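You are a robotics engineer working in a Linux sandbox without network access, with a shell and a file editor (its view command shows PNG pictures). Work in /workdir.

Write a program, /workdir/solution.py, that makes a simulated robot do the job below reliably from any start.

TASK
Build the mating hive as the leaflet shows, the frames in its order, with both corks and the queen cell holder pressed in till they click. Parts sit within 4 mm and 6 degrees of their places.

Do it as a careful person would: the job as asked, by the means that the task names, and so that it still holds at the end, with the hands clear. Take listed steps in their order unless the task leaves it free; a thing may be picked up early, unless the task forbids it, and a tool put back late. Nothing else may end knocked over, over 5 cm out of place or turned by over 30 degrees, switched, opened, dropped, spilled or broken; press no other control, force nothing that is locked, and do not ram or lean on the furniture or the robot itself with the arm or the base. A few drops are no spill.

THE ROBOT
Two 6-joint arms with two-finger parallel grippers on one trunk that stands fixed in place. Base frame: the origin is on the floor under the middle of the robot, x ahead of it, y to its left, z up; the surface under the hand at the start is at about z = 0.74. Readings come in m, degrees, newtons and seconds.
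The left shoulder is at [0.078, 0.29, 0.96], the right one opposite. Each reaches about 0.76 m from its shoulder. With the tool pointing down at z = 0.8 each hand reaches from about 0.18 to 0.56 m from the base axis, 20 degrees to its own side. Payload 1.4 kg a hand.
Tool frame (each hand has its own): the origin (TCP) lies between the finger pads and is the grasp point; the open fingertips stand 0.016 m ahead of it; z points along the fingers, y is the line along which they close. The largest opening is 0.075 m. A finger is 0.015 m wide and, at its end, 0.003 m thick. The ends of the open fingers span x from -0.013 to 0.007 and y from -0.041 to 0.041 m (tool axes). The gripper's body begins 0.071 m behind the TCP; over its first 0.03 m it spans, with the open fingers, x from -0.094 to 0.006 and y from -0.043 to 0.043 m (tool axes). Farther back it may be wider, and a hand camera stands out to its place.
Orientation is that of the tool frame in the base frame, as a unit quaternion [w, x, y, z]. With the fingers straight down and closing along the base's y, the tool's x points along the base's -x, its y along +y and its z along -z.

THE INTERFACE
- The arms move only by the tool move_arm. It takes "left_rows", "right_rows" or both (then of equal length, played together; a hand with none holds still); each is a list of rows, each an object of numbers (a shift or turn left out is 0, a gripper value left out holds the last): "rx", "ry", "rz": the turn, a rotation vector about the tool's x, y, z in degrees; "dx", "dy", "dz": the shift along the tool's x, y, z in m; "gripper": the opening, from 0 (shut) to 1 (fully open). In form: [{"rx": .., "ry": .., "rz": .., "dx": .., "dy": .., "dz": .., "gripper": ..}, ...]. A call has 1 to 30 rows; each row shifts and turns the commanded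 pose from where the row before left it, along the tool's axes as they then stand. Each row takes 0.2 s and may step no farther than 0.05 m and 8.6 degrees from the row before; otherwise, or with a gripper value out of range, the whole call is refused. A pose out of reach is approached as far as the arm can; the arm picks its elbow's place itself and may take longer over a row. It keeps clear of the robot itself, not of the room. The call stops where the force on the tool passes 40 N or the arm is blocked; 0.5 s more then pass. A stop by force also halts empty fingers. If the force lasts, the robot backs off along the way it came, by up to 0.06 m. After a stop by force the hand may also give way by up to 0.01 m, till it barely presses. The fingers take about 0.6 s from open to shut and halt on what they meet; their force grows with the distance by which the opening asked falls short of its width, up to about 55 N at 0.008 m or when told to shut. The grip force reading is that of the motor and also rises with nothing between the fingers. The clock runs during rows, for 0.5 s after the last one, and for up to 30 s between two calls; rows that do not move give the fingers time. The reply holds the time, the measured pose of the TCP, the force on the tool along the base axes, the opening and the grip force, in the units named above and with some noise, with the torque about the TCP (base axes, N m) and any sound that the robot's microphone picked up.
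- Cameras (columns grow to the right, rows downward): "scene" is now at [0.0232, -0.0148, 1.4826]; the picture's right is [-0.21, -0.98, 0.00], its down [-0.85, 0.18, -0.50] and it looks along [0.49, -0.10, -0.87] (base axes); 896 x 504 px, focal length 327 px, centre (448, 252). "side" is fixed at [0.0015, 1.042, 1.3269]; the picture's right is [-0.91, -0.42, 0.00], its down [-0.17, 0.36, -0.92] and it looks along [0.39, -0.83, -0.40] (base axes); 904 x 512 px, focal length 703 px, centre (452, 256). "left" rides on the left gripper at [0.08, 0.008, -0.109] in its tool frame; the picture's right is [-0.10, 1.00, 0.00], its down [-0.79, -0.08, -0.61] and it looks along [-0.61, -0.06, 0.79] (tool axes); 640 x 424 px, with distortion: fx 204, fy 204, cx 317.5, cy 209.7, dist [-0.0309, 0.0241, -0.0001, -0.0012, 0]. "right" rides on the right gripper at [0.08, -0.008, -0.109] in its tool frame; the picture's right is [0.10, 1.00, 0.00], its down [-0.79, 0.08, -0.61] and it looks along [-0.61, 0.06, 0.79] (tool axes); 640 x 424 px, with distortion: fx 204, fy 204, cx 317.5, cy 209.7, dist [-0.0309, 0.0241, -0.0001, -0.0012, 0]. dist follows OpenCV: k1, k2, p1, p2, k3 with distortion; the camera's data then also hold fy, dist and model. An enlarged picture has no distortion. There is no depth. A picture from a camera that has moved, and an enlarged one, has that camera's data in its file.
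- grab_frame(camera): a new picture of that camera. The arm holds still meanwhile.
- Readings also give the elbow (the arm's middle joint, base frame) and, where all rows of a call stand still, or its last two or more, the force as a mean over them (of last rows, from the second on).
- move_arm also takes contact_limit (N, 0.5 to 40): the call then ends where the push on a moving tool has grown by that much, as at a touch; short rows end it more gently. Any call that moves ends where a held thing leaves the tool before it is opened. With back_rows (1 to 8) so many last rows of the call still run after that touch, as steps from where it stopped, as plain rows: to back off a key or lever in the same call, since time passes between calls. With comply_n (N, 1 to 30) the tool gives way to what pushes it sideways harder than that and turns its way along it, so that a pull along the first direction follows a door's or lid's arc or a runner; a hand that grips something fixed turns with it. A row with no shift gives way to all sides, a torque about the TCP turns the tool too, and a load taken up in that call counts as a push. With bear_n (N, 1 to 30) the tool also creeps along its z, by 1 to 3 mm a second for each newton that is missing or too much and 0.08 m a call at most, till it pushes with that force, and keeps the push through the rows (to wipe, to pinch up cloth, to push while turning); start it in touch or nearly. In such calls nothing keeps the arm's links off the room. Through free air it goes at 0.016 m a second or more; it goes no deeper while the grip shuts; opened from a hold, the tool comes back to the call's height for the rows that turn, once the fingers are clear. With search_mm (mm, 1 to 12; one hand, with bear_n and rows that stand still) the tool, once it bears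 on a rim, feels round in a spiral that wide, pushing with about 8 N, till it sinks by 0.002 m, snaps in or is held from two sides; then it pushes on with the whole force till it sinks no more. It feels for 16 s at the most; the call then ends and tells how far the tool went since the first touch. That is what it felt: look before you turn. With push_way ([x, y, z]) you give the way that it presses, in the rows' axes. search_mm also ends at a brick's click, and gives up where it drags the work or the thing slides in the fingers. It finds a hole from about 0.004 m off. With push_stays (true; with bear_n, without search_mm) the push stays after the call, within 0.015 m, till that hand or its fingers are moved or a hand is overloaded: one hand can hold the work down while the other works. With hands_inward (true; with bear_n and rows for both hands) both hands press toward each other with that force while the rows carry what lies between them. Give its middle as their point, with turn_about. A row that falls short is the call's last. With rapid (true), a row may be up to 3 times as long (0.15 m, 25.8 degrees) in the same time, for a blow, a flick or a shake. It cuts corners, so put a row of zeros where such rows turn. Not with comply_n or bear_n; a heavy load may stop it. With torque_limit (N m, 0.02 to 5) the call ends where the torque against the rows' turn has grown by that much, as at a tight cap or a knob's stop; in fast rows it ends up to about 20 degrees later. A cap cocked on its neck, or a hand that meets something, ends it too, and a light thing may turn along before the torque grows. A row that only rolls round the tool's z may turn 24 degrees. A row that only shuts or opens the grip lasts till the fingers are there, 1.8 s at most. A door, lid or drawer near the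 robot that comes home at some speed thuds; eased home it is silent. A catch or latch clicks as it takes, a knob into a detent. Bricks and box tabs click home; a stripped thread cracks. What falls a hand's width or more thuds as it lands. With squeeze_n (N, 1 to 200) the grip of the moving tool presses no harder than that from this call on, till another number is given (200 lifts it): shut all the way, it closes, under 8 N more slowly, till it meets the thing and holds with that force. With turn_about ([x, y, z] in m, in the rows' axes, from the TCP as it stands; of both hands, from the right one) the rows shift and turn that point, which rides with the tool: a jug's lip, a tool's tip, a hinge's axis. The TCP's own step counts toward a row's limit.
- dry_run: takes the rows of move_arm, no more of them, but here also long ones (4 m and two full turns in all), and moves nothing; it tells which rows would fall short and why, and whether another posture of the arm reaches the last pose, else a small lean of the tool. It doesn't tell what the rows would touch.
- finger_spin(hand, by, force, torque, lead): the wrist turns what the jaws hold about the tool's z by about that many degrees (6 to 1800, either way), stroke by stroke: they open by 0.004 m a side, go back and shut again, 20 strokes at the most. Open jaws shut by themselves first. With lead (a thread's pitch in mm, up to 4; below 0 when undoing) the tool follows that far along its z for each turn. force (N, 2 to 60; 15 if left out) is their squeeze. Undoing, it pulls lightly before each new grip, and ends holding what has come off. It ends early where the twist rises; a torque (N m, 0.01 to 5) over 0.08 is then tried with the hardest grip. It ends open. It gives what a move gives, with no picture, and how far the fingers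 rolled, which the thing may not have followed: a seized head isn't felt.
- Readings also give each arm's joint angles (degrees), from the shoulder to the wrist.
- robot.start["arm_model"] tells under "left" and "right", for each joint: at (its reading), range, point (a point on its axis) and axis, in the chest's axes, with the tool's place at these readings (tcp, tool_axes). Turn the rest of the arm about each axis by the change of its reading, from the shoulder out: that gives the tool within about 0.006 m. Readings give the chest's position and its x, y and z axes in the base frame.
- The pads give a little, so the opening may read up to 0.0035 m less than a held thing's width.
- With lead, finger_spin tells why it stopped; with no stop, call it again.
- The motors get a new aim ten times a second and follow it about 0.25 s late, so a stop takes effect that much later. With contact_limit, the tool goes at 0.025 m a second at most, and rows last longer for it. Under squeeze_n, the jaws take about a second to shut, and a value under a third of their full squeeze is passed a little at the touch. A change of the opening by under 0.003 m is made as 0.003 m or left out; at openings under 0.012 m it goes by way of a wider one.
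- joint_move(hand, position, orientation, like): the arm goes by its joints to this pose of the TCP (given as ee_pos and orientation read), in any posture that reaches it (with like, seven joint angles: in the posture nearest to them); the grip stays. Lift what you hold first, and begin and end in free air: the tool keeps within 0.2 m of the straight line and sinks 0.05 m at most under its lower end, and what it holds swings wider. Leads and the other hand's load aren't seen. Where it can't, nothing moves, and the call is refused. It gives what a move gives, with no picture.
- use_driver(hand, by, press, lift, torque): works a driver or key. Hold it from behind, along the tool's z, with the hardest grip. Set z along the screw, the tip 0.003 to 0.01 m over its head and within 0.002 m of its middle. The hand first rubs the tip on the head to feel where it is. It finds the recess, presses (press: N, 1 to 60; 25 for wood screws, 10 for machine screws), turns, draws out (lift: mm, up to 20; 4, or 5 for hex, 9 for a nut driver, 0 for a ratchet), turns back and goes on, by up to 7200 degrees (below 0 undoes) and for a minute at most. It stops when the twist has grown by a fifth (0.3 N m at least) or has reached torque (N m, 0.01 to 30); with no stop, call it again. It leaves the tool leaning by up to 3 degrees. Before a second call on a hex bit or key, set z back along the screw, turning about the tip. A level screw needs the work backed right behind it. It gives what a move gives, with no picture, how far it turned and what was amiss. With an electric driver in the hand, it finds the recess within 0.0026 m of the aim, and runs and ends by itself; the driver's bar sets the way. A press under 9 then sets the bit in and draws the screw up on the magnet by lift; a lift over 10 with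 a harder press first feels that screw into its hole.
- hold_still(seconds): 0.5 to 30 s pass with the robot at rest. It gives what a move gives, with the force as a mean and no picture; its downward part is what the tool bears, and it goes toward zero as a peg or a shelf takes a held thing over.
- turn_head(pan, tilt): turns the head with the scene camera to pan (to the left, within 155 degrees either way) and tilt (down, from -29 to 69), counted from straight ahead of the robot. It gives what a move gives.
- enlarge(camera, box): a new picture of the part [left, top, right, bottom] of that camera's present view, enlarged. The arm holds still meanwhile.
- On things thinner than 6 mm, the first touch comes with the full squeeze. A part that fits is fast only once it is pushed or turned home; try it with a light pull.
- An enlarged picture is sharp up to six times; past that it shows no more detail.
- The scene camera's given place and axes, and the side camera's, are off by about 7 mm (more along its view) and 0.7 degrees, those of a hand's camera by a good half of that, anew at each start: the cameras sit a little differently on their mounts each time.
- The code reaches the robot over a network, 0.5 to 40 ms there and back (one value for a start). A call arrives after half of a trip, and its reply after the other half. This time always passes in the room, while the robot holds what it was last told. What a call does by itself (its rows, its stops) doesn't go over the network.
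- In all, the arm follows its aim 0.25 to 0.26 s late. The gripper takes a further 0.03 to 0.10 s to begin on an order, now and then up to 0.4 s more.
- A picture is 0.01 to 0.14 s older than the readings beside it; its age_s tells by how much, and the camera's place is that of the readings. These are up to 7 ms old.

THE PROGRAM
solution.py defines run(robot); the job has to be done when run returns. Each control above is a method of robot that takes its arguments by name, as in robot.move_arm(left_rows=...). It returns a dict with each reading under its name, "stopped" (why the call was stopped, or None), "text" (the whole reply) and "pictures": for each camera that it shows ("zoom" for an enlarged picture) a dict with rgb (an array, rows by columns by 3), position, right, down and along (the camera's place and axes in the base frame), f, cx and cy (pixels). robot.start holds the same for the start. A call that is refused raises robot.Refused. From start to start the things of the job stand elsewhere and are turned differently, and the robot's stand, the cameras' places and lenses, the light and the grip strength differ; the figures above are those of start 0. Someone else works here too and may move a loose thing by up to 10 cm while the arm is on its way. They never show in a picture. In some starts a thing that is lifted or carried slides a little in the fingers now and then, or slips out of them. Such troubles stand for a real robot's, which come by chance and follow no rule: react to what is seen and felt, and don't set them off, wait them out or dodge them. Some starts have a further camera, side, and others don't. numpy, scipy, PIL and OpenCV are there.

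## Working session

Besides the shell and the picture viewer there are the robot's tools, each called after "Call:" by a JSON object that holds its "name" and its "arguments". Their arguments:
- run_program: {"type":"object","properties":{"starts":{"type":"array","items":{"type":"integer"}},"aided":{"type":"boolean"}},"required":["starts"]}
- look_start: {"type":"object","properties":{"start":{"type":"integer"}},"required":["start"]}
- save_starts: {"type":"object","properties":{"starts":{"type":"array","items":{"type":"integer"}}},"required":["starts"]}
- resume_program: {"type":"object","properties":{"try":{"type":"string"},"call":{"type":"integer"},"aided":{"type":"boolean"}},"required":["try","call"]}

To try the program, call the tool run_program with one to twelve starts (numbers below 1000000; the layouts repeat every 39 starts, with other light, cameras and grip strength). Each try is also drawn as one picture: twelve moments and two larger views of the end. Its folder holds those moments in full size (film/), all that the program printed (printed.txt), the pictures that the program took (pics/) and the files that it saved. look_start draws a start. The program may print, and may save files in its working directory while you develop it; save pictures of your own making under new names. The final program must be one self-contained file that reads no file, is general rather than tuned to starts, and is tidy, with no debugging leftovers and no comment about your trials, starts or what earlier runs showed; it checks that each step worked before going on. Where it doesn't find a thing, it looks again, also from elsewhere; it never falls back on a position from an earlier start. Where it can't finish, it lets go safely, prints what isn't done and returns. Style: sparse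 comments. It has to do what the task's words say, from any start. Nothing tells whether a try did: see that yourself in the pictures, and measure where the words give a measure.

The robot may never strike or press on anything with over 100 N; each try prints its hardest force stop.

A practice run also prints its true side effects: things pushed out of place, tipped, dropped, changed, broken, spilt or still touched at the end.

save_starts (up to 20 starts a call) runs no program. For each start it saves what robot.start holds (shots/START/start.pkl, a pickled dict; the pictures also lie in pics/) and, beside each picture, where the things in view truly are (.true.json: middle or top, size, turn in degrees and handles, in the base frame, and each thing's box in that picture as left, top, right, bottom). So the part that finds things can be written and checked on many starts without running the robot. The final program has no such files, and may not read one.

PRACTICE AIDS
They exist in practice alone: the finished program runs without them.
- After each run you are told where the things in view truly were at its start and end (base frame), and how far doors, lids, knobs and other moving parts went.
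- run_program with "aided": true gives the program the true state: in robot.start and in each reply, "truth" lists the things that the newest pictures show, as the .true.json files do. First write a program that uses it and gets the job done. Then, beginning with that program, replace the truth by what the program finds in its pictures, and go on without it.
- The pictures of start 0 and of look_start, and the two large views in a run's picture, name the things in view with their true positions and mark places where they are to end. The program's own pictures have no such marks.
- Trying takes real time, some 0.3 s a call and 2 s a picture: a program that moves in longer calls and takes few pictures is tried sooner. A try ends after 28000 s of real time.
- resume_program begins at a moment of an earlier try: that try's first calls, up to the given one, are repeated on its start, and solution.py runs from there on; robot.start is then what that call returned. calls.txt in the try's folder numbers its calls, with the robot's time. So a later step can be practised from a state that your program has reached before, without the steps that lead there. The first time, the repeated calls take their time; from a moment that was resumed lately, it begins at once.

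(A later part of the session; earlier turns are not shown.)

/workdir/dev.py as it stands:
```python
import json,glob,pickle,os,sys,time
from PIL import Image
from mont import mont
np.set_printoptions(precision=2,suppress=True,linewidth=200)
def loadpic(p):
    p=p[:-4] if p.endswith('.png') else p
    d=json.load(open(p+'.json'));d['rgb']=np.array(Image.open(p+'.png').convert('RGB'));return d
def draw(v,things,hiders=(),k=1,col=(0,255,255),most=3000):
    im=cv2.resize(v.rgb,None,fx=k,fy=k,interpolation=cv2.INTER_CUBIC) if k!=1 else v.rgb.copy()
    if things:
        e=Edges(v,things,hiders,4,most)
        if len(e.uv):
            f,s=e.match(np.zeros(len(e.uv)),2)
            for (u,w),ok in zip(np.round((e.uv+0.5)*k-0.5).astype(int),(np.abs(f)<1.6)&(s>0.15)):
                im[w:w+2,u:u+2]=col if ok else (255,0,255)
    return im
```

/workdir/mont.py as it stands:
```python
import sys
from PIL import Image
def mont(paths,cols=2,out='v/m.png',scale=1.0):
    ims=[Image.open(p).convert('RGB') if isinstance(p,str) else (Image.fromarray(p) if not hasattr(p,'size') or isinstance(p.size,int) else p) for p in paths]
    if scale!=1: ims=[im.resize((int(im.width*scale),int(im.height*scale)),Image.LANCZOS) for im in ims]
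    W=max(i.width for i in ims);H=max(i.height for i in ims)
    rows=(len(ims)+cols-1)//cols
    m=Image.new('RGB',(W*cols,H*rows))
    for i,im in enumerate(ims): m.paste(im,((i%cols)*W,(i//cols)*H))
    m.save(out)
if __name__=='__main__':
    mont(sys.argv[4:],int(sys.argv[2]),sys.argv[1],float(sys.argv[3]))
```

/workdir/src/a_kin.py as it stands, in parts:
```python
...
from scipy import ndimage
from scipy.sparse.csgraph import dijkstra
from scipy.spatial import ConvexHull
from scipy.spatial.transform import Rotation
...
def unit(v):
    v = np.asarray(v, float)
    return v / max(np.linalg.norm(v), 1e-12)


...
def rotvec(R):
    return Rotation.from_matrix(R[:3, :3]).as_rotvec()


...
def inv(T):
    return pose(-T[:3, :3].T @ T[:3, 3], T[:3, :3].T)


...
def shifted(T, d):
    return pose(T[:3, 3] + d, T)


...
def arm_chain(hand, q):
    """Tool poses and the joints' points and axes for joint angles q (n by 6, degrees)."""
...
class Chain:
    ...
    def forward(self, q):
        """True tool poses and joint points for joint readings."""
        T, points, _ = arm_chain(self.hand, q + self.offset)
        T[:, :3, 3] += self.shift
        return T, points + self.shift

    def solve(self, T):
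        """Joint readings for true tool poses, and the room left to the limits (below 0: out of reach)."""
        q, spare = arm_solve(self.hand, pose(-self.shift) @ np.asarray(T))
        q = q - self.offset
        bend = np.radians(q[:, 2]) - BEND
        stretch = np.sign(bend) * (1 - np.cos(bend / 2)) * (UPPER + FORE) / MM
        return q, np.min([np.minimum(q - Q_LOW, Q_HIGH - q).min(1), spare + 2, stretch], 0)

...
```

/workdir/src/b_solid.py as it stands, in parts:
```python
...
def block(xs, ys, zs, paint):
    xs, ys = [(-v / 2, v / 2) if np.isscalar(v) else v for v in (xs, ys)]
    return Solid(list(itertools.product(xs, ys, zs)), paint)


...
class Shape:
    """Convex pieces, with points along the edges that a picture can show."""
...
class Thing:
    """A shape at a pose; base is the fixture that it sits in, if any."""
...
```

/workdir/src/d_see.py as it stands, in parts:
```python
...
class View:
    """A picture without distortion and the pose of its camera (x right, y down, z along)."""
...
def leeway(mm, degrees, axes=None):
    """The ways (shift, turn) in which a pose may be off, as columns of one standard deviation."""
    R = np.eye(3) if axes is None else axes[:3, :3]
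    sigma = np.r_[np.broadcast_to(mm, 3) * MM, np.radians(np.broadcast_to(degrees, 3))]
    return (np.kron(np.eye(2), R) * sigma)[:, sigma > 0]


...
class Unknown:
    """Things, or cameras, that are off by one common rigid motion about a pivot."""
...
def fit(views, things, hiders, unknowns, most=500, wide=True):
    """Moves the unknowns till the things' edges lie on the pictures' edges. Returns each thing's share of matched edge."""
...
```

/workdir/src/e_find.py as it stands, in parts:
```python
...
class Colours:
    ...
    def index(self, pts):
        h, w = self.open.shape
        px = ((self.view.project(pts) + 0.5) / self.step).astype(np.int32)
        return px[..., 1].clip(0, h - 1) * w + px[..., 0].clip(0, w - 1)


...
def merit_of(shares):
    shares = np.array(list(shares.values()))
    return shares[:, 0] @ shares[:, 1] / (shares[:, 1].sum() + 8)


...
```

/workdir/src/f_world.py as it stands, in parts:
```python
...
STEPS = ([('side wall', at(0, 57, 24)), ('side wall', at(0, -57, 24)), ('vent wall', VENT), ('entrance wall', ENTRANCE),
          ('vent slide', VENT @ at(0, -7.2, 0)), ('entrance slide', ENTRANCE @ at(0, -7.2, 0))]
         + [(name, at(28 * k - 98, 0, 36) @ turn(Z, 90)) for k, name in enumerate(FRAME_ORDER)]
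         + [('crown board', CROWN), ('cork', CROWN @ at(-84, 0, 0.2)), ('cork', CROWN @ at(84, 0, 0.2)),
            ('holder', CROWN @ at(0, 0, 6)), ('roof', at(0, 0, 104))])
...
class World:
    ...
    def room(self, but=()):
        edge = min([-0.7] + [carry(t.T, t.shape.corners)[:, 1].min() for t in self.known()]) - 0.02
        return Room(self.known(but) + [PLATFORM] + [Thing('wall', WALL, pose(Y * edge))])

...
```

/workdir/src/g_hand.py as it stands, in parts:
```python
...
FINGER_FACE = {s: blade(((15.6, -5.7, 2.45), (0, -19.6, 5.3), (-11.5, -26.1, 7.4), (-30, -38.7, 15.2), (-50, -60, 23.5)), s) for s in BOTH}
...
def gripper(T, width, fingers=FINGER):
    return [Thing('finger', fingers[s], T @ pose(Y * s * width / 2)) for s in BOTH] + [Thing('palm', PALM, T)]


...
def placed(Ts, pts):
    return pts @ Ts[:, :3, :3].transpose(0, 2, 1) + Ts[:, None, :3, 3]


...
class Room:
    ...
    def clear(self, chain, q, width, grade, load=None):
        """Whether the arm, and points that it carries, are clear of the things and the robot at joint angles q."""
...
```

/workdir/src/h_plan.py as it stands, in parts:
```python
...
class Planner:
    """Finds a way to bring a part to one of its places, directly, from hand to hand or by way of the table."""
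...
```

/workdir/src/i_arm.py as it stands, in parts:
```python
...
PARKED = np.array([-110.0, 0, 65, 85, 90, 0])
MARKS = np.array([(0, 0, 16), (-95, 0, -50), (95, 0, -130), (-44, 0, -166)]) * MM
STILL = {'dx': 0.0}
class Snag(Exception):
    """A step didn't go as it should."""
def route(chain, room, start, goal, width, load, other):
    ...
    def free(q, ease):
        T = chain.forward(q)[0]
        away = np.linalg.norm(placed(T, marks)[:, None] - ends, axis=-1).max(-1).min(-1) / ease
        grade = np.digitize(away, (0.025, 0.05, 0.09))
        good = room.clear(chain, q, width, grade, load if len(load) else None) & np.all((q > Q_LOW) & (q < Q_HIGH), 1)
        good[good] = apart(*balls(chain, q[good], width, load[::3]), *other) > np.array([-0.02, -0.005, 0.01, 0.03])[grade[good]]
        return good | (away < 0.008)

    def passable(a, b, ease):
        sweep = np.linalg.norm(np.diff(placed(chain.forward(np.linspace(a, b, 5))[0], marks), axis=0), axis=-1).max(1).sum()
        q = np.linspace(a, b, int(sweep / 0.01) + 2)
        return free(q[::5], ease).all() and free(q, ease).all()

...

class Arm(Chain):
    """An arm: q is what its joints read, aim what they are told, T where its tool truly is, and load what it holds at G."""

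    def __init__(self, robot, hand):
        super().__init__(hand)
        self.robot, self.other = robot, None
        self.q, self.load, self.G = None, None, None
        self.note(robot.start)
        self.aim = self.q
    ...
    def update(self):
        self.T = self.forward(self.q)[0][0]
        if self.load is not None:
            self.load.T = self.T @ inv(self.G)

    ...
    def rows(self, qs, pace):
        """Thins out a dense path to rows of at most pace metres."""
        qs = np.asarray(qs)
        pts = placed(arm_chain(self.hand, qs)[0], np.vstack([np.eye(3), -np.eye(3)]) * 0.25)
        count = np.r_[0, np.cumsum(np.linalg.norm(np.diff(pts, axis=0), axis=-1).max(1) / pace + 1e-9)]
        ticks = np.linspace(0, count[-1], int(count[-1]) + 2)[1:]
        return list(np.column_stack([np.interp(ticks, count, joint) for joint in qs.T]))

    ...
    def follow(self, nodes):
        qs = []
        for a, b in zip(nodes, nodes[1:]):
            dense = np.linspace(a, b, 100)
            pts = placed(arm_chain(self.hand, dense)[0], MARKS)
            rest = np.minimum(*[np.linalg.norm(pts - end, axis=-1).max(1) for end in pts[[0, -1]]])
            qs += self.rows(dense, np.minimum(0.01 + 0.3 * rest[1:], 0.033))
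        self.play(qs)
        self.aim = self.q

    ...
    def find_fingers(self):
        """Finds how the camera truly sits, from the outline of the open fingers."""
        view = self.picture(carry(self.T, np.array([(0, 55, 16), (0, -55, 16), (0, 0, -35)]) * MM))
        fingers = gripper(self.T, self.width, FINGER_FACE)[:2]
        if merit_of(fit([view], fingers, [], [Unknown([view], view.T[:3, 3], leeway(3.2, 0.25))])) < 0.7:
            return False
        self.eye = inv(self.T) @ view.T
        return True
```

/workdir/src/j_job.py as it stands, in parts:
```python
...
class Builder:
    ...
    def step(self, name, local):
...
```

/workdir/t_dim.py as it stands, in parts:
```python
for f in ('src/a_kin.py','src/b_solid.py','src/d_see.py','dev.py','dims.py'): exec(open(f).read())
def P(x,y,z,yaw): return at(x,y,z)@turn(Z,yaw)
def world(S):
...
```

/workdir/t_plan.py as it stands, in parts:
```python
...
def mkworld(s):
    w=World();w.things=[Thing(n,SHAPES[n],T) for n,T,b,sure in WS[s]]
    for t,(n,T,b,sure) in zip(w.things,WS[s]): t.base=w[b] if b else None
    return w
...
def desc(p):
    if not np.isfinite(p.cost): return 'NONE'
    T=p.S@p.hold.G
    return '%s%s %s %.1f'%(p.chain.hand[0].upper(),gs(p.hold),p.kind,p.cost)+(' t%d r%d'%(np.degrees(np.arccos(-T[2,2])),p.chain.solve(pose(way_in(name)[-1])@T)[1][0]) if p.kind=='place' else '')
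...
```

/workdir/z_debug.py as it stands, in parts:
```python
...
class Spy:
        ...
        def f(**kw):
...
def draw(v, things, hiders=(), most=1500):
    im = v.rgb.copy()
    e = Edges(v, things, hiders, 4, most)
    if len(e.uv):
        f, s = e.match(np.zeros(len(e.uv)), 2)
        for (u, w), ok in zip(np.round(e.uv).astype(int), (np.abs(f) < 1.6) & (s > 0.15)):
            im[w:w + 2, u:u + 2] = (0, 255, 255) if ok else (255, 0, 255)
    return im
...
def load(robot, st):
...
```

View /workdir/v/m.png

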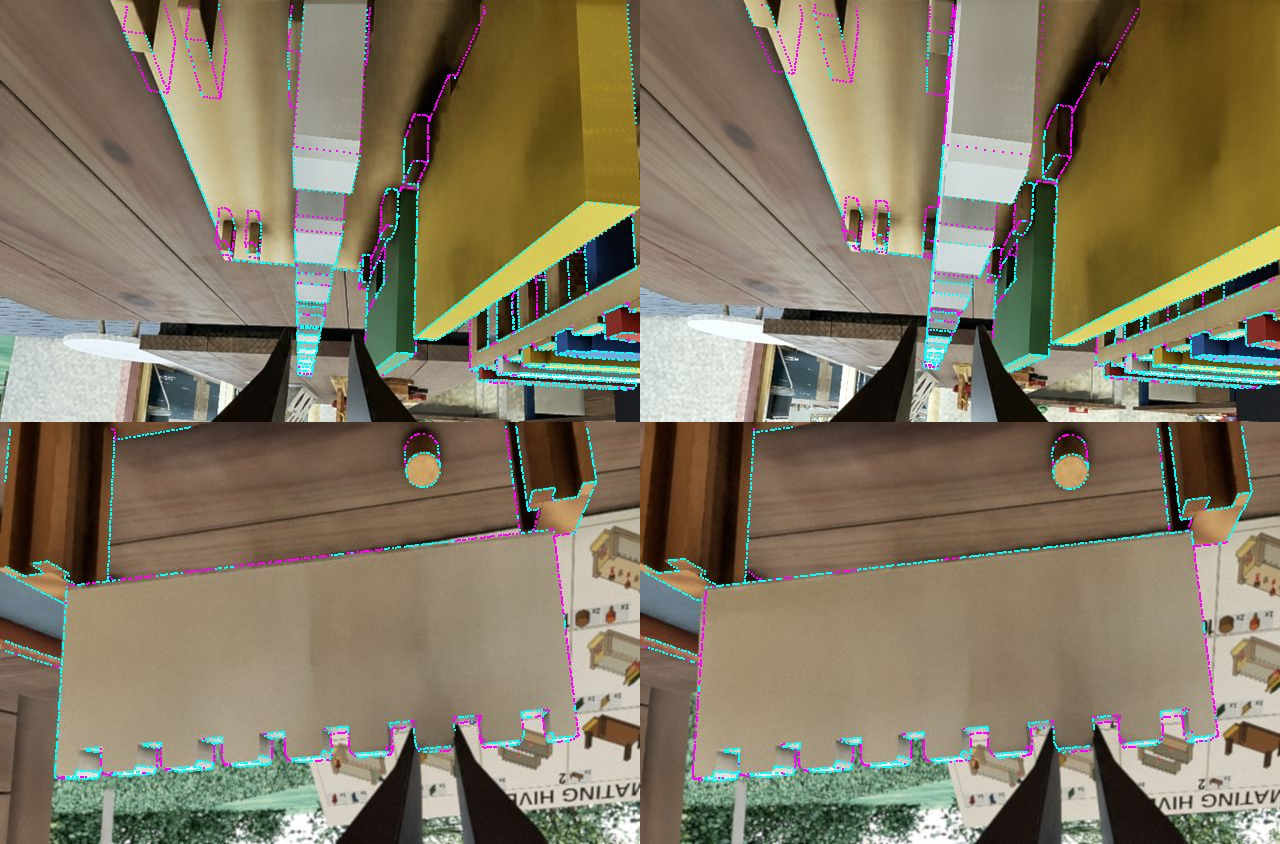

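```bash
cd /workdir; ls runs/010_start3/pics | head -50 | tr '\n' ' '; cat dev2.py; cat t_plan.py; cat t_world.py; sed -n 15,20p runs/010_start3/calls.txt | cut -c1-200
```

```text
000_left.json 000_left.png 000_right.json 000_right.png 000_scene.json 000_scene.png 000_side.json 000_side.png 011_zoom.json 011_zoom.png 012_zoom.json 012_zoom.png 013_zoom.json 013_zoom.png 014_zoom.json 014_zoom.png 015_zoom.json 015_zoom.png 016_zoom.json 016_zoom.png 022_zoom.json 022_zoom.png 023_zoom.json 023_zoom.png 025_zoom.json 025_zoom.png 028_zoom.json 028_zoom.png 037_zoom.json 037_zoom.png 038_zoom.json 038_zoom.png 040_zoom.json 040_zoom.png 043_zoom.json 043_zoom.png 052_zoom.json 052_zoom.png 055_zoom.json 055_zoom.png 057_zoom.json 057_zoom.png 059_zoom.json 059_zoom.png 063_zoom.json 063_zoom.png 065_zoom.json 065_zoom.png 068_zoom.json 068_zoom.png import glob
for f in sorted(glob.glob('src/[a-x]_*.py')): exec(compile(open(f).read(),f,'exec'))
exec(open('dev.py').read())
exec(open('dev2.py').read())
WS=pickle.load(open('worlds.pkl','rb'))
def mkworld(s):
    w=World();w.things=[Thing(n,SHAPES[n],T) for n,T,b,sure in WS[s]]
    for t,(n,T,b,sure) in zip(w.things,WS[s]): t.base=w[b] if b else None
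    return w
def gs(h):
    G=h.G;p=carry(G,[0,0,0.008])*1e3
    return '(%d,%d,%d)%s'%(*np.round(p),'xyz'[np.abs(G[:3,1]).argmax()])
def desc(p):
    if not np.isfinite(p.cost): return 'NONE'
    T=p.S@p.hold.G
    return '%s%s %s %.1f'%(p.chain.hand[0].upper(),gs(p.hold),p.kind,p.cost)+(' t%d r%d'%(np.degrees(np.arccos(-T[2,2])),p.chain.solve(pose(way_in(name)[-1])@T)[1][0]) if p.kind=='place' else '')
if __name__=='__main__':
  for s in map(int,sys.argv[1].split(',')):
    w=mkworld(s);chains=[Chain(h) for h in HANDS];hive=w['hive'];print('== start',s,hive.T[:2,3])
    for name,P in STEPS:
        t0=time.time();cands=[t for t in w.things if t.name==name and t.base is not hive]
        if not cands: continue
        part=cands[0]
        if len(sys.argv)<3 or any(k in name for k in sys.argv[2].split(',')):
          pl=Planner(chains,w.room([part]),name,alike(name,hive.T@P),way_in(name),w.top())
          st=pl.picks(part.T,way_out(part));out=[]
          for _ in range(4):
            p=pl.plan(st);out.append(desc(p))
            if p.kind=='hand over': st={p.taker:Holds([p.take.G],[p.take.width],[p.take.opening],[0])}
            elif p.kind=='set down': st=pl.picks(p.S,[0.03*Z])
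            else: break
            if not np.isfinite(p.cost): break
          if out==['NONE']: out.append('picks %s ends %s'%([len(h) for h in st.values()],[np.isfinite(pl.rate(c,grips(name),pl.places,pl.way_in).min(1)).sum() for c in chains]))
          print('%-14s'%name,' > '.join(out),'%.1fs'%(time.time()-t0),flush=True)
        part.T=hive.T@P;part.base=hive
exec(open('t_col.py').read().split('\nif __name__')[0])
WS={};ims=[]
for s in map(int,sys.argv[1:]):
    v=mos(s);t0=time.time();w=World();w.survey(v);w.search(v)
    tr=truth(s);err=[min((t.centre-o.centre for o in w.known() if o.name==t.name),key=np.linalg.norm,default=np.ones(3)) for t in tr]
    h=w['hive'].T;lf=(inv(h)@w['leaflet'].T)
    print(s,'hive',h[:2,3]*1e3,round(yaw_of(h)),'leaflet',lf[:2,3]*1e3,round(yaw_of(lf)),'err',np.mean(err,0)*1e3,np.std(err,0)*1e3,'missing',w.missing(),'unsure',[t.name for t in w.known() if not t.sure],'%.0fs'%(time.time()-t0),flush=True)
    WS[s]=[(t.name,t.T,t.base and t.base.name,t.sure) for t in w.things]
    ims.append(draw(v,w.known(),most=500)[:,900:2000])
pickle.dump(WS,open('worlds.pkl','wb'));mont(ims,4,scale=0.42)
15 36.5 s move_arm
16 41.0 s move_arm
17 41.1 s enlarge
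18 41.1 s enlarge
19 45.2 s move_arm
20 45.2 s enlarge
```

```bash
cd /workdir; cat dev.py; python3 mont.py v/m.png 2 1 runs/010_start3/pics/0{22,37}_zoom.png
```

```text
import json,glob,pickle,os,sys,time
from PIL import Image
from mont import mont
np.set_printoptions(precision=2,suppress=True,linewidth=200)
def loadpic(p):
    p=p[:-4] if p.endswith('.png') else p
    d=json.load(open(p+'.json'));d['rgb']=np.array(Image.open(p+'.png').convert('RGB'));return d
def draw(v,things,hiders=(),k=1,col=(0,255,255),most=3000):
    im=cv2.resize(v.rgb,None,fx=k,fy=k,interpolation=cv2.INTER_CUBIC) if k!=1 else v.rgb.copy()
    if things:
        e=Edges(v,things,hiders,4,most)
        if len(e.uv):
            f,s=e.match(np.zeros(len(e.uv)),2)
            for (u,w),ok in zip(np.round((e.uv+0.5)*k-0.5).astype(int),(np.abs(f)<1.6)&(s>0.15)):
                im[w:w+2,u:u+2]=col if ok else (255,0,255)
    return im
```

View /workdir/v/m.png

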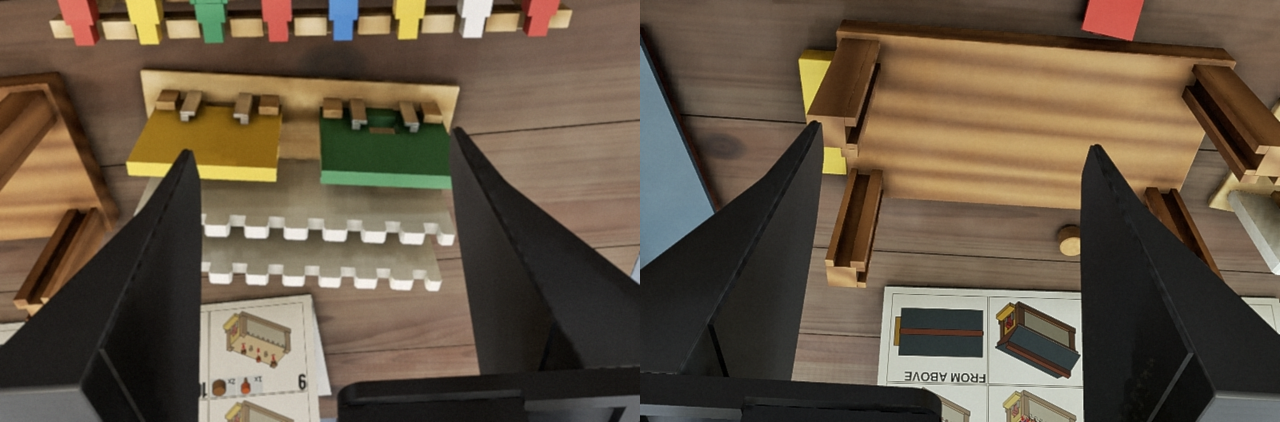

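```bash
cd /workdir; cat > t_tmp.py <<'E'
exec(open('dev2.py').read())
class R: pass
r=R(); r.start=pickle.load(open('shots/3/start.pkl','rb'))
ims=[]
for hand,n in (('left',22),('right',37)):
    a=Arm(r,hand); v=View(loadpic('runs/010_start3/pics/%03d_zoom'%n)); T=v.told@inv(a.eye)
    for wd in (0.075,):
        v.T=v.told
        fingers=gripper(T,wd,FINGER_FACE)[:2]
        ims.append(draw(v,fingers))
        sh=fit([v],fingers,[],[Unknown([v],v.T[:3,3],leeway(3.2,0.25))])
        D=inv(v.told)@v.T
        print(hand,merit_of(sh),list(sh.values()),D[:3,3]*1e3,np.degrees(rotvec(D)))
        ims.append(draw(v,fingers))
mont(ims,2)
E
python3 t_tmp.py; cat mont.py
```

```text
left 0.6734662042495948 [(np.float64(0.6614236514625781), 185), (np.float64(0.7139747249921206), 188)] [-1.54 -0.64 -4.05] [-0.3  -0.05 -0.07]
right 0.731916210797875 [(np.float64(0.7368987614433683), 180), (np.float64(0.760250328341842), 175)] [1.66 0.59 1.77] [-0.23  0.17  0.05]
import sys
from PIL import Image
def mont(paths,cols=2,out='v/m.png',scale=1.0):
    ims=[Image.open(p).convert('RGB') if isinstance(p,str) else (Image.fromarray(p) if not hasattr(p,'size') or isinstance(p.size,int) else p) for p in paths]
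    if scale!=1: ims=[im.resize((int(im.width*scale),int(im.height*scale)),Image.LANCZOS) for im in ims]
    W=max(i.width for i in ims);H=max(i.height for i in ims)
    rows=(len(ims)+cols-1)//cols
    m=Image.new('RGB',(W*cols,H*rows))
    for i,im in enumerate(ims): m.paste(im,((i%cols)*W,(i//cols)*H))
    m.save(out)
if __name__=='__main__':
    mont(sys.argv[4:],int(sys.argv[2]),sys.argv[1],float(sys.argv[3]))
```

View /workdir/v/m.png

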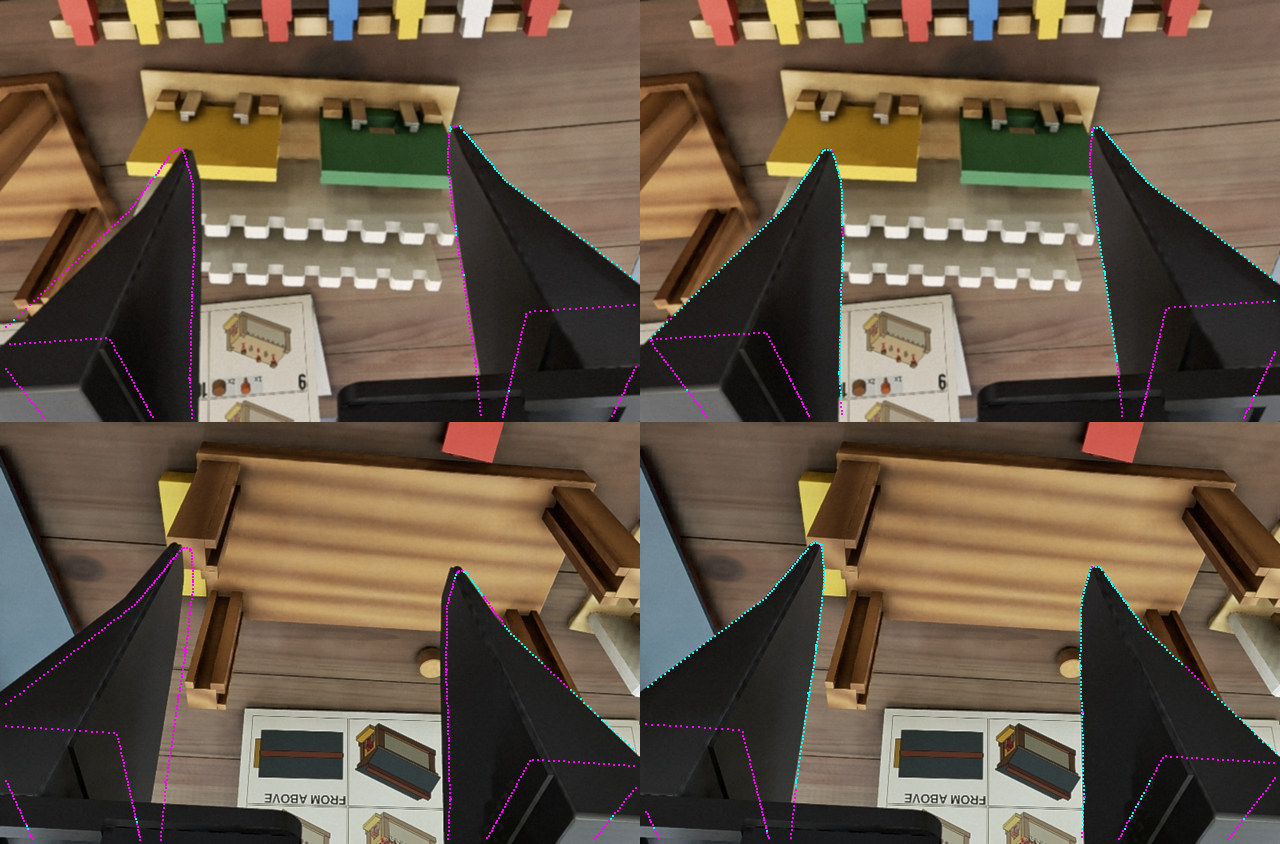

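```bash
cd /workdir; python3 - <<'E'
import re
s=open('src/i_arm.py').read()
s=s.replace("""        fingers = gripper(self.T, self.width, FINGER_FACE)[:2]
        if merit_of(fit([view], fingers, [], [Unknown""","""        fingers, roots = gripper(self.T, self.width, FINGER_FACE)[:2], Thing('', Shape([block((-100, 8), 170, (-80, -40), 'black')]), self.T)
        if merit_of(fit([view], fingers, [roots], [Unknown""")
open('src/i_arm.py','w').write(s)
E
cat > t_dry.py <<'E'
"""t_dry.py starts [first last] : kinematic run of the executor on saved worlds"""
exec(open('t_plan.py').read().split("if __name__")[0])
import traceback
class R:
    start=pickle.load(open('shots/3/start.pkl','rb'))
ST={'calls':0,'pics':0}
def play(self,qs,extra=(STILL,),**o):
    ST['calls']+=(len(qs)+len(extra)+29)//30
    if len(qs): self.aim=self.q=qs[-1]
    for e in extra:
        if 'gripper' in e: self.width=max(e['gripper']*0.075,getattr(self,'expect',0) if e['gripper']==0 or self.load is not None else 0)
    self.update(); return 'click'
Arm.play=play
def look(self,arm,pts,target=None,*a,**k):
    ST['pics']+=1
    return {t:(1,100) for t in self.world.things},(1,100)
Builder.look=look
_co=Builder.close_on
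def close_on(self,arm,part,hold,*a,**k):
    arm.expect=hold.width; return _co(self,arm,part,hold,*a,**k)
Builder.close_on=close_on
_pl=Planner.plan;OUT=[]
def plan(self,*a,**k):
    global name
    name=self.name; p=_pl(self,*a,**k); OUT.append(desc(p)); return p
Planner.plan=plan
def mk(s):
    b=Builder(R); b.world=mkworld(s)
    for a in b.arms: a.q=a.aim=PARKED; a.update()
    return b
if __name__=='__main__':
  for s in map(int,sys.argv[1].split(',')):
    b=mk(s);hive=b.world['hive'];print('== start',s,hive.T[:2,3])
    for k,(nm,P) in enumerate(STEPS):
        t0=time.time();OUT.clear();ST.update(calls=0,pics=0);err=''
        if not [t for t in b.world.things if t.name==nm and t.base is not hive]: continue
        try:
            if len(sys.argv)>2 and not int(sys.argv[2])<=k<=int(sys.argv[3]): raise KeyError
            b.step(nm,P)
        except (Snag,KeyError) as e:
            err='FAIL %s @%s'%(e,[f.name for f in traceback.extract_tb(e.__traceback__)][2:]) if isinstance(e,Snag) else None
            part=next((a.load for a in b.arms if a.load),None) or [t for t in b.world.things if t.name==nm and t.base is not hive][0]
            for a in b.arms: a.load=None; a.q=a.aim=PARKED; a.update()
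            part.T=hive.T@P;part.base=hive
        if err or err=='' and 'v' in os.environ: print('%-14s'%nm,' > '.join(OUT),ST['calls'],ST['pics'],'%.1fs'%(time.time()-t0),err,flush=True)
E
python3 t_tmp.py; (v=1 timeout 550 python3 t_dry.py 3 > /tmp/a.txt 2>&1 &  timeout 550 python3 t_dry.py 0,1 > /tmp/b.txt 2>&1; wait); cat /tmp/a.txt /tmp/b.txt
```

```text
left 0.6734662042495948 [(np.float64(0.6614236514625781), 185), (np.float64(0.7139747249921206), 188)] [-1.54 -0.64 -4.05] [-0.3  -0.05 -0.07]
right 0.731916210797875 [(np.float64(0.7368987614433683), 180), (np.float64(0.760250328341842), 175)] [1.66 0.59 1.77] [-0.23  0.17  0.05]
== start 3 [ 0.45 -0.15]
side wall      L(-84,-3,91)x place 6.1 t45 r23 > L(-84,-3,91)x place 1.6 t44 r23 17 9 2.0s 
side wall      R(0,0,83)y place 2.5 t45 r29 > R(0,0,83)y place 1.6 t45 r29 20 9 0.6s 
vent wall      L(-2,0,79)y place 0.4 t30 r27 > L(-2,0,79)y place 0.2 t30 r27 21 9 0.8s 
entrance wall  L(0,0,78)y set down 7.1 > L(0,0,78)y set down 7.1 7 4 3.5s FAIL no clear way for the left arm @['bring', 'set_down', 'reach', 'go', 'route']
vent slide     NONE 0 0 0.4s FAIL no way to handle the vent slide @['bring']
entrance slide NONE 0 0 0.2s FAIL no way to handle the entrance slide @['bring']
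feeder         L(2,0,77)y place 2.2 t30 r25 > L(2,0,77)y place 1.2 t30 r25 15 9 0.8s 
honey frame    R(1,0,81)y place 2.5 t15 r19 > R(1,0,81)y place 1.1 t15 r19 17 9 0.9s 
dark frame     R(1,0,81)y place 1.4 t15 r22 > R(1,0,81)y place 0.1 t15 r22 14 9 0.8s 
dark frame     R(-11,0,80)y place 2.5 t45 r63 > R(-11,0,80)y place 0.4 t45 r63 14 9 0.3s 
dark frame     L(0,0,78)y set down 7.1 > L(0,0,78)y set down 6.4 > R(-1,0,81)y place 1.4 t15 r25 > R(-1,0,81)y place 0.1 t15 r25 34 16 3.3s 
honey frame    L(0,0,78)y set down 7.1 > L(0,0,78)y set down 6.4 > R(-1,0,81)y place 1.4 t15 r27 > R(-1,0,81)y place 0.1 t15 r27 34 16 1.9s 
wax frame      L(0,0,70)y set down 5.5 > L(0,0,70)y set down 5.5 > R(0,0,74)y place 0.5 t15 r29 > R(0,0,74)y place 0.1 t15 r29 34 16 2.5s 
dummy          L(0,0,70)y set down 5.5 > L(0,0,70)y set down 5.5 > R(0,0,74)y place 0.5 t15 r30 > R(0,0,74)y place 0.1 t15 r30 34 16 2.1s 
crown board    R(42,-1,18)x place 0.1 t15 r33 > R(42,-1,18)x place 0.1 t14 r33 6 4 3.0s FAIL no clear way for the right arm @['bring', 'insert', 'reach', 'go', 'route']
cork           NONE 0 0 0.1s FAIL no way to handle the cork @['bring']
cork           R(1,0,18)y place 1.8 t15 r26 1 0 2.4s FAIL no clear way for the right arm @['bring', 'pick', 'close_on', 'close_on', 'reach', 'go', 'route']
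holder         NONE 0 0 0.1s FAIL no way to handle the holder @['bring']
roof           R(0,0,62)y place 0.8 t15 r16 1 0 2.4s FAIL no clear way for the right arm @['bring', 'pick', 'close_on', 'close_on', 'reach', 'go', 'route']
== start 0 [ 0.54 -0.13]
entrance wall  L(3,0,80)y set down 8.7 > L(3,0,80)y set down 8.0 6 4 3.6s FAIL no clear way for the left arm @['bring', 'set_down', 'reach', 'go', 'route']
entrance slide R(0,-3,52)x hand over 11.8 > R(0,-3,52)x hand over 10.7 > L(4,0,8)y hand over 5.1 24 10 5.2s FAIL no clear way for the right arm @['bring', 'hand_over', 'close_on', 'close_on', 'reach', 'go', 'route']
cork           R(1,-2,17)x place 3.4 t44 r65 1 0 1.9s FAIL no clear way for the right arm @['bring', 'pick', 'close_on', 'close_on', 'reach', 'go', 'route']
cork           R(1,-2,17)x place 2.4 t44 r65 > R(1,-2,17)x place 1.4 t44 r65 7 4 2.0s FAIL no clear way for the right arm @['bring', 'insert', 'reach', 'go', 'route']
roof           R(0,0,62)y place 2.3 t29 r10 4 0 2.3s FAIL no clear way for the right arm @['bring', 'pick', 'close_on', 'close_on', 'reach', 'go', 'route']
== start 1 [ 0.44 -0.18]
entrance wall  R(-1,0,78)y set down 7.2 > R(-1,0,78)y set down 7.2 6 4 3.2s FAIL no clear way for the right arm @['bring', 'set_down', 'reach', 'go', 'route']
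feeder         L(-1,0,70)y set down 6.0 > L(-1,0,70)y set down 5.9 9 4 3.2s FAIL no clear way for the left arm @['bring', 'set_down', 'reach', 'go', 'route']
cork           R(-1,1,18)y place 2.9 t14 r19 1 0 1.9s FAIL no clear way for the right arm @['bring', 'pick', 'close_on', 'close_on', 'reach', 'go', 'route']
holder         NONE 0 0 0.4s FAIL no way to handle the holder @['bring']
roof           R(0,0,62)y place 1.3 t30 r21 > R(0,0,62)y place 0.4 t30 r21 7 4 3.4s FAIL no clear way for the right arm @['bring', 'insert', 'reach', 'go', 'route']
```

```bash
cd /workdir; cat > t_tmp.py <<'E'
exec(open('t_dry.py').read().split("if __name__")[0])
_r=route;CASES=[]
def route(chain,room,start,goal,width,load,other):
    try: return _r(chain,room,start,goal,width,load,other)
    except Snag:
        for nm,q in (('start',start),('goal',goal)):
            T=chain.forward(q)[0][0];row=[]
            print(nm,q.round(),T[:3,3],'z',T[:3,2],'w',width)
            for d in (Z,-T[:3,2]):
                qs,sp=chain.solve([shifted(T,d*k*0.01) for k in range(13)])
                print('   ',[''.join(str(int(room.clear(chain,qs[k:k+1],width,g,load if len(load) else None)[0])) for g in range(4))+('' if sp[k]>0 else '!') for k in range(0,13,1)])
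        raise
for s,ks in ((3,(3,14,16,18)),(1,(3,6))):
  b=mk(s);hive=b.world['hive']
  for k,(nm,P) in enumerate(STEPS):
    try:
        if k not in ks: raise KeyError
        print('==',s,nm);b.step(nm,P)
    except (Snag,KeyError) as e:
        part=next((a.load for a in b.arms if a.load),None) or [t for t in b.world.things if t.name==nm and t.base is not hive][0]
        for a in b.arms: a.load=None; a.q=a.aim=PARKED; a.update()
        part.T=hive.T@P;part.base=hive
E
python3 t_tmp.py
```

```text
Traceback (most recent call last):
  File "/workdir/t_tmp.py", line 1, in <module>
    exec(open('t_dry.py').read().split("if __name__")[0])
    ~~~~^^^^^^^^^^^^^^^^^^^^^^^^^^^^^^^^^^^^^^^^^^^^^^^^^
  File "<string>", line 2
    exec(open('t_plan.py').read().split("
                                        ^
SyntaxError: unterminated string literal (detected at line 2)
```

```bash
cd /workdir; sed -i '1s/.*/exec(open("t_dry.py").read().split("\\nif __name__")[0])/' t_tmp.py; python3 t_tmp.py
```

```text
== 3 entrance wall
start [ 34.  35.  85.  60.  90. -65.] [0.41 0.11 0.86] z [ 0. -0. -1.] w 0.01
    ['1100', '1110', '1111', '1111', '1111', '1111', '1111', '1111', '1111', '1111', '1111', '1111', '1111']
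    ['1100', '1110', '1111', '1111', '1111', '1111', '1111', '1111', '1111', '1111', '1111', '1111', '1111']
goal [50. 33. 91. 56. 90. 28.] [0.28 0.01 0.86] z [ 0. -0. -1.] w 0.01
    ['1111', '1111', '1111', '1111', '1111', '1111', '1111', '1111', '1111', '1111', '1111', '1111', '1111']
    ['1111', '1111', '1111', '1111', '1111', '1111', '1111', '1111', '1111', '1111', '1111', '1111', '1111']
== 3 crown board
start [-32.  14. 134.  19.  82. -31.] [ 0.3  -0.45  0.8 ] z [ 0.26  0.   -0.97] w 0.018000000000000002
    ['1111', '1111', '1111', '1111', '1111', '1111', '1111', '1111', '1111', '1111', '1111', '1111', '1111']
    ['1111', '1111', '1111', '1111', '1111', '1111', '1111', '1111', '1111', '1111', '1111', '1111', '1111']
goal [27. 33. 78. 55. 97. 26.] [ 0.44 -0.1   0.9 ] z [ 0.26 -0.   -0.97] w 0.018000000000000002
    ['1110', '1110', '1111', '1111', '1111', '1111', '1111', '1111', '1111', '1111', '1111', '1111', '1111']
    ['1110', '1110', '1111', '1111', '1111', '1111', '1111', '1111', '1111', '1111', '1111', '1111', '1111']
== 3 cork
start [-110.    0.   65.   85.   90.    0.] [-0.04 -0.58  1.15] z [-0.17 -0.47 -0.87] w 0.04
    ['1111', '1111!', '1111!', '1111!', '0000!', '0000!', '0000!', '0000!', '0000!', '0000!', '0000!', '0000!', '0000!']
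    ['1111', '1111', '1111!', '1111!', '0000!', '0000!', '0000!', '0000!', '0000!', '0000!', '0000!', '0000!', '0000!']
goal [ -7.  61.  54.  53.  82. -32.] [ 0.57 -0.36  0.8 ] z [ 0.23  0.11 -0.97] w 0.04
    ['1110', '1111', '1111', '1111', '1111', '1111', '1111', '1111', '1111', '1111', '1111', '1111', '1111!']
    ['1110', '1111', '1111', '1111', '1111', '1111', '1111', '1111', '1111', '1111', '1111', '1111', '1111']
== 3 roof
start [-110.    0.   65.   85.   90.    0.] [-0.04 -0.58  1.15] z [-0.17 -0.47 -0.87] w 0.038
    ['1111', '1111!', '1111!', '1111!', '0000!', '0000!', '0000!', '0000!', '0000!', '0000!', '0000!', '0000!', '0000!']
    ['1111', '1111', '1111!', '1111!', '0000!', '0000!', '0000!', '0000!', '0000!', '0000!', '0000!', '0000!', '0000!']
goal [-22.  57.  51.  59.  83. -27.] [ 0.53 -0.49  0.84] z [ 0.26  0.02 -0.97] w 0.038
    ['1110', '1111', '1111', '1111', '1111', '1111', '1111', '1111', '1111', '1111!', '1111!', '1111!', '1111!']
    ['1110', '1111', '1111', '1111', '1111', '1111', '1111', '1111', '1111', '1111', '1111', '1111', '1111']
== 1 entrance wall
start [ 44.  51.  56.  62.  79. -46.] [0.41 0.04 0.86] z [-0.    0.26 -0.97] w 0.01
    ['1100', '1110', '1111', '1111', '1111', '1111', '1111', '1111', '1111', '1111!', '1111!', '1111!', '1111!']
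    ['1100', '1110', '1111', '1111', '1111', '1111', '1111', '1111', '1110', '1110', '1110', '1111', '1111!']
goal [-16.  28.  97.  56. 105.  95.] [ 0.42 -0.41  0.86] z [-0.1  -0.24 -0.97] w 0.01
    ['1110', '1110', '1110', '1110', '1111', '1111', '1111', '1111', '1111', '1111', '1111', '1111', '1111']
    ['1110', '1110', '1110', '1111', '1111', '1111', '1111', '1111', '1111', '1111', '1111', '1111', '1111']
== 1 feeder
start [-6. 42. 93. 76. 88.  4.] [0.31 0.32 0.84] z [-0.49 -0.08 -0.87] w 0.02
    ['1110', '1110', '1110', '1110', '1110', '1110', '1110', '1110!', '1111!', '1111!', '1111!', '0000!', '0000!']
    ['1110', '1110', '1110', '1111', '1111', '1111', '1111!', '1111!', '1111!', '0000!', '0000!', '0000!', '0000!']
goal [ 24.  27.  81.  59.  47. 102.] [ 0.4  -0.01  1.02] z [-0.12 -0.69 -0.72] w 0.02
    ['1111', '1111', '1111', '1111', '1111', '1111', '1111', '1111', '1111', '1111', '1111', '1111', '1111!']
    ['1111', '1111', '1111', '1111', '1111', '1111', '1111', '1111', '1111', '1111', '1111', '1111!', '1111!']Traceback (most recent call last):
  File "/workdir/t_tmp.py", line 17, in <module>
    if k not in ks: raise KeyError
                    ^^^^^^^^^^^^^^
KeyError

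During handling of the above exception, another exception occurred:

Traceback (most recent call last):
  File "/workdir/t_tmp.py", line 20, in <module>
    part=next((a.load for a in b.arms if a.load),None) or [t for t in b.world.things if t.name==nm and t.base is not hive][0]
                                                          ~~~~~~~~~~~~~~~~~~~~~~~~~~~~~~~~~~~~~~~~~~~~~~~~~~~~~~~~~~~~~~~~^^^
IndexError: list index out of range
```

```bash
cd /workdir; python3 - <<'E'
s=open('src/i_arm.py').read()
a=s.index("    def passable(a, b, ease):");b=s.index("class Arm(Chain):")
s=s[:a]+'''    def farthest(a, b, ease):
        """How much of the way from a to b is clear, from 0 to 1."""
        sweep = np.linalg.norm(np.diff(placed(chain.forward(np.linspace(a, b, 5))[0], marks), axis=0), axis=-1).max(1).sum()
        s = np.linspace(0, 1, int(sweep / 0.009) + 3)
        for some in np.split(np.arange(1, len(s)), [4, 14, 40]):
            good = free(a + s[some, None] * (b - a), ease) if len(some) else np.ones(1, bool)
            if not good.all():
                return s[some[good.argmin()] - 1]
        return 1

    def length(path):
        return np.linalg.norm(np.diff(path, axis=0) * (1, 1, 0.8, 0.6, 0.5, 0.3), axis=-1).sum(0)

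    def shortened(path, ease):
        k = next(k for k in range(len(path) - 1, 0, -1) if k == 1 or farthest(path[0], path[k], ease) == 1)
        return path[:1] + (shortened(path[k:], ease) if k < len(path) - 1 else path[k:])

    if farthest(start, goal, 1) == 1:
        return [start, goal]
    rng = np.random.default_rng(0)
    trees, found = ([[start]], [[goal]]), []
    for k in range(1500):
        ease = 1 + k // 300 * 0.6
        mine, theirs = trees[k % 2], trees[1 - k % 2]
        branch = mine[rng.integers(len(mine))]
        T, far = chain.forward(branch[-1])[0][0], rng.uniform(0.04, 0.14)
        if k % 6 < 2 or k < 8:
            step = Z * rng.uniform(0.2, 1) - T[:3, 2] * rng.uniform(0, 1) * (k > 1) + rng.normal(0, min(0.03 * k, 0.5), 3)
            aim = chain.solve(shifted(T, far * unit(step)))[0][0]
        else:
            aim = branch[-1] + far * (rng.normal(0, 130, 6) - (0, 130, 0, 0, 0, 0)) + (theirs[0][0] - branch[-1]) * rng.uniform(-0.7, 0.7, 6).clip(0)
        share = farthest(branch[-1], aim, ease)
        if share > 0.2:
            mine.append(branch + [branch[-1] + (aim - branch[-1]) * share * 0.9])
            for match in sorted(theirs, key=lambda t: length([mine[-1][-1], t[-1]]) + 0.3 * length(t))[:2]:
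                if farthest(mine[-1][-1], match[-1], ease) == 1:
                    found.append(shortened((mine[-1] + match[::-1])[::1 - 2 * (k % 2)], ease))
        if len(found) > 3 or found and k > 100:
            return min(found, key=length)
    raise Snag('no clear way for the %s arm' % chain.hand)


'''+s[b:]
s=s.replace('''        qs = []
        for a, b in zip(nodes, nodes[1:]):
            dense = np.linspace(a, b, 100)
            pts = placed(arm_chain(self.hand, dense)[0], MARKS)
            rest = np.minimum(*[np.linalg.norm(pts - end, axis=-1).max(1) for end in pts[[0, -1]]])
            qs += self.rows(dense, np.minimum(0.01 + 0.3 * rest[1:], 0.033))
''','''        qs = []
        for a, b in zip(nodes, nodes[1:]):
            dense = np.linspace(a, b, 100)
            pts = placed(arm_chain(self.hand, dense)[0], MARKS)
            rest = np.minimum(*[np.linalg.norm(pts - end, axis=-1).max(1) for end in pts[[0, -1]]])
            qs += self.rows(dense, np.minimum(0.012 + 0.3 * rest[1:], 0.033))
''')
open('src/i_arm.py','w').write(s)
s=open('src/a_kin.py').read()
s=s.replace("from scipy.sparse.csgraph import dijkstra\n","")
open('src/a_kin.py','w').write(s)
s=open('t_dry.py').read()
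s=s.replace("Planner.plan=plan\n","""Planner.plan=plan
_ro=route;RT=[]
def route(*a):
    t=time.time();r=_ro(*a);RT.append((time.time()-t,len(r)));return r
""").replace("""        if err or err==''""","""        if k==18: print('   routes',len(RT),'max %.1f mean %.2f nodes %d'%(max(RT)[0],np.mean(RT,0)[0],np.max(RT,0)[1]));RT.clear()
        if err or err==''""")
open('t_dry.py','w').write(s)
E
(timeout 570 python3 t_dry.py 3,2,4,5,6 > /tmp/a.txt 2>&1 &  timeout 570 python3 t_dry.py 0,1,7,8,9 > /tmp/b.txt 2>&1; wait); cat /tmp/a.txt /tmp/b.txt | cut -c1-260
```

```text
== start 3 [ 0.45 -0.15]
vent slide     NONE 0 0 0.3s FAIL no way to handle the vent slide @['bring']
entrance slide NONE 0 0 0.3s FAIL no way to handle the entrance slide @['bring']
cork           NONE 0 0 0.1s FAIL no way to handle the cork @['bring']
holder         NONE 0 0 0.1s FAIL no way to handle the holder @['bring']
   routes 52 max 0.3 mean 0.07 nodes 4
== start 2 [ 0.49 -0.14]
cork           NONE 0 0 0.0s FAIL no way to handle the cork @['bring']
cork           NONE 0 0 0.0s FAIL no way to handle the cork @['bring']
   routes 57 max 0.6 mean 0.09 nodes 4
== start 4 [ 0.44 -0.25]
entrance slide NONE 0 0 0.3s FAIL no way to handle the entrance slide @['bring']
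   routes 49 max 0.5 mean 0.08 nodes 4
== start 5 [ 0.49 -0.28]
cork           NONE 0 0 0.0s FAIL no way to handle the cork @['bring']
cork           NONE 0 0 0.0s FAIL no way to handle the cork @['bring']
   routes 49 max 0.3 mean 0.07 nodes 4
roof           NONE 0 0 0.0s FAIL no way to handle the roof @['bring']
== start 6 [ 0.57 -0.19]
vent wall      NONE 0 0 0.0s FAIL no way to handle the vent wall @['bring']
entrance slide NONE 0 0 0.1s FAIL no way to handle the entrance slide @['bring']
holder         NONE 0 0 0.0s FAIL no way to handle the holder @['bring']
   routes 46 max 0.7 mean 0.09 nodes 4
roof           NONE 0 0 0.0s FAIL no way to handle the roof @['bring']
== start 0 [ 0.54 -0.13]
   routes 79 max 1.1 mean 0.10 nodes 5
== start 1 [ 0.44 -0.18]
holder         NONE 0 0 0.4s FAIL no way to handle the holder @['bring']
   routes 56 max 0.4 mean 0.10 nodes 5
== start 7 [ 0.49 -0.15]
vent slide     NONE 0 0 0.1s FAIL no way to handle the vent slide @['bring']
   routes 59 max 0.6 mean 0.11 nodes 4
== start 8 [ 0.44 -0.14]
entrance slide NONE 0 0 0.1s FAIL no way to handle the entrance slide @['bring']
   routes 67 max 0.3 mean 0.08 nodes 4
== start 9 [ 0.6  -0.19]
vent slide     NONE 0 0 0.1s FAIL no way to handle the vent slide @['bring']
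   routes 63 max 0.3 mean 0.07 nodes 4
roof           NONE 0 0 0.0s FAIL no way to handle the roof @['bring']
```

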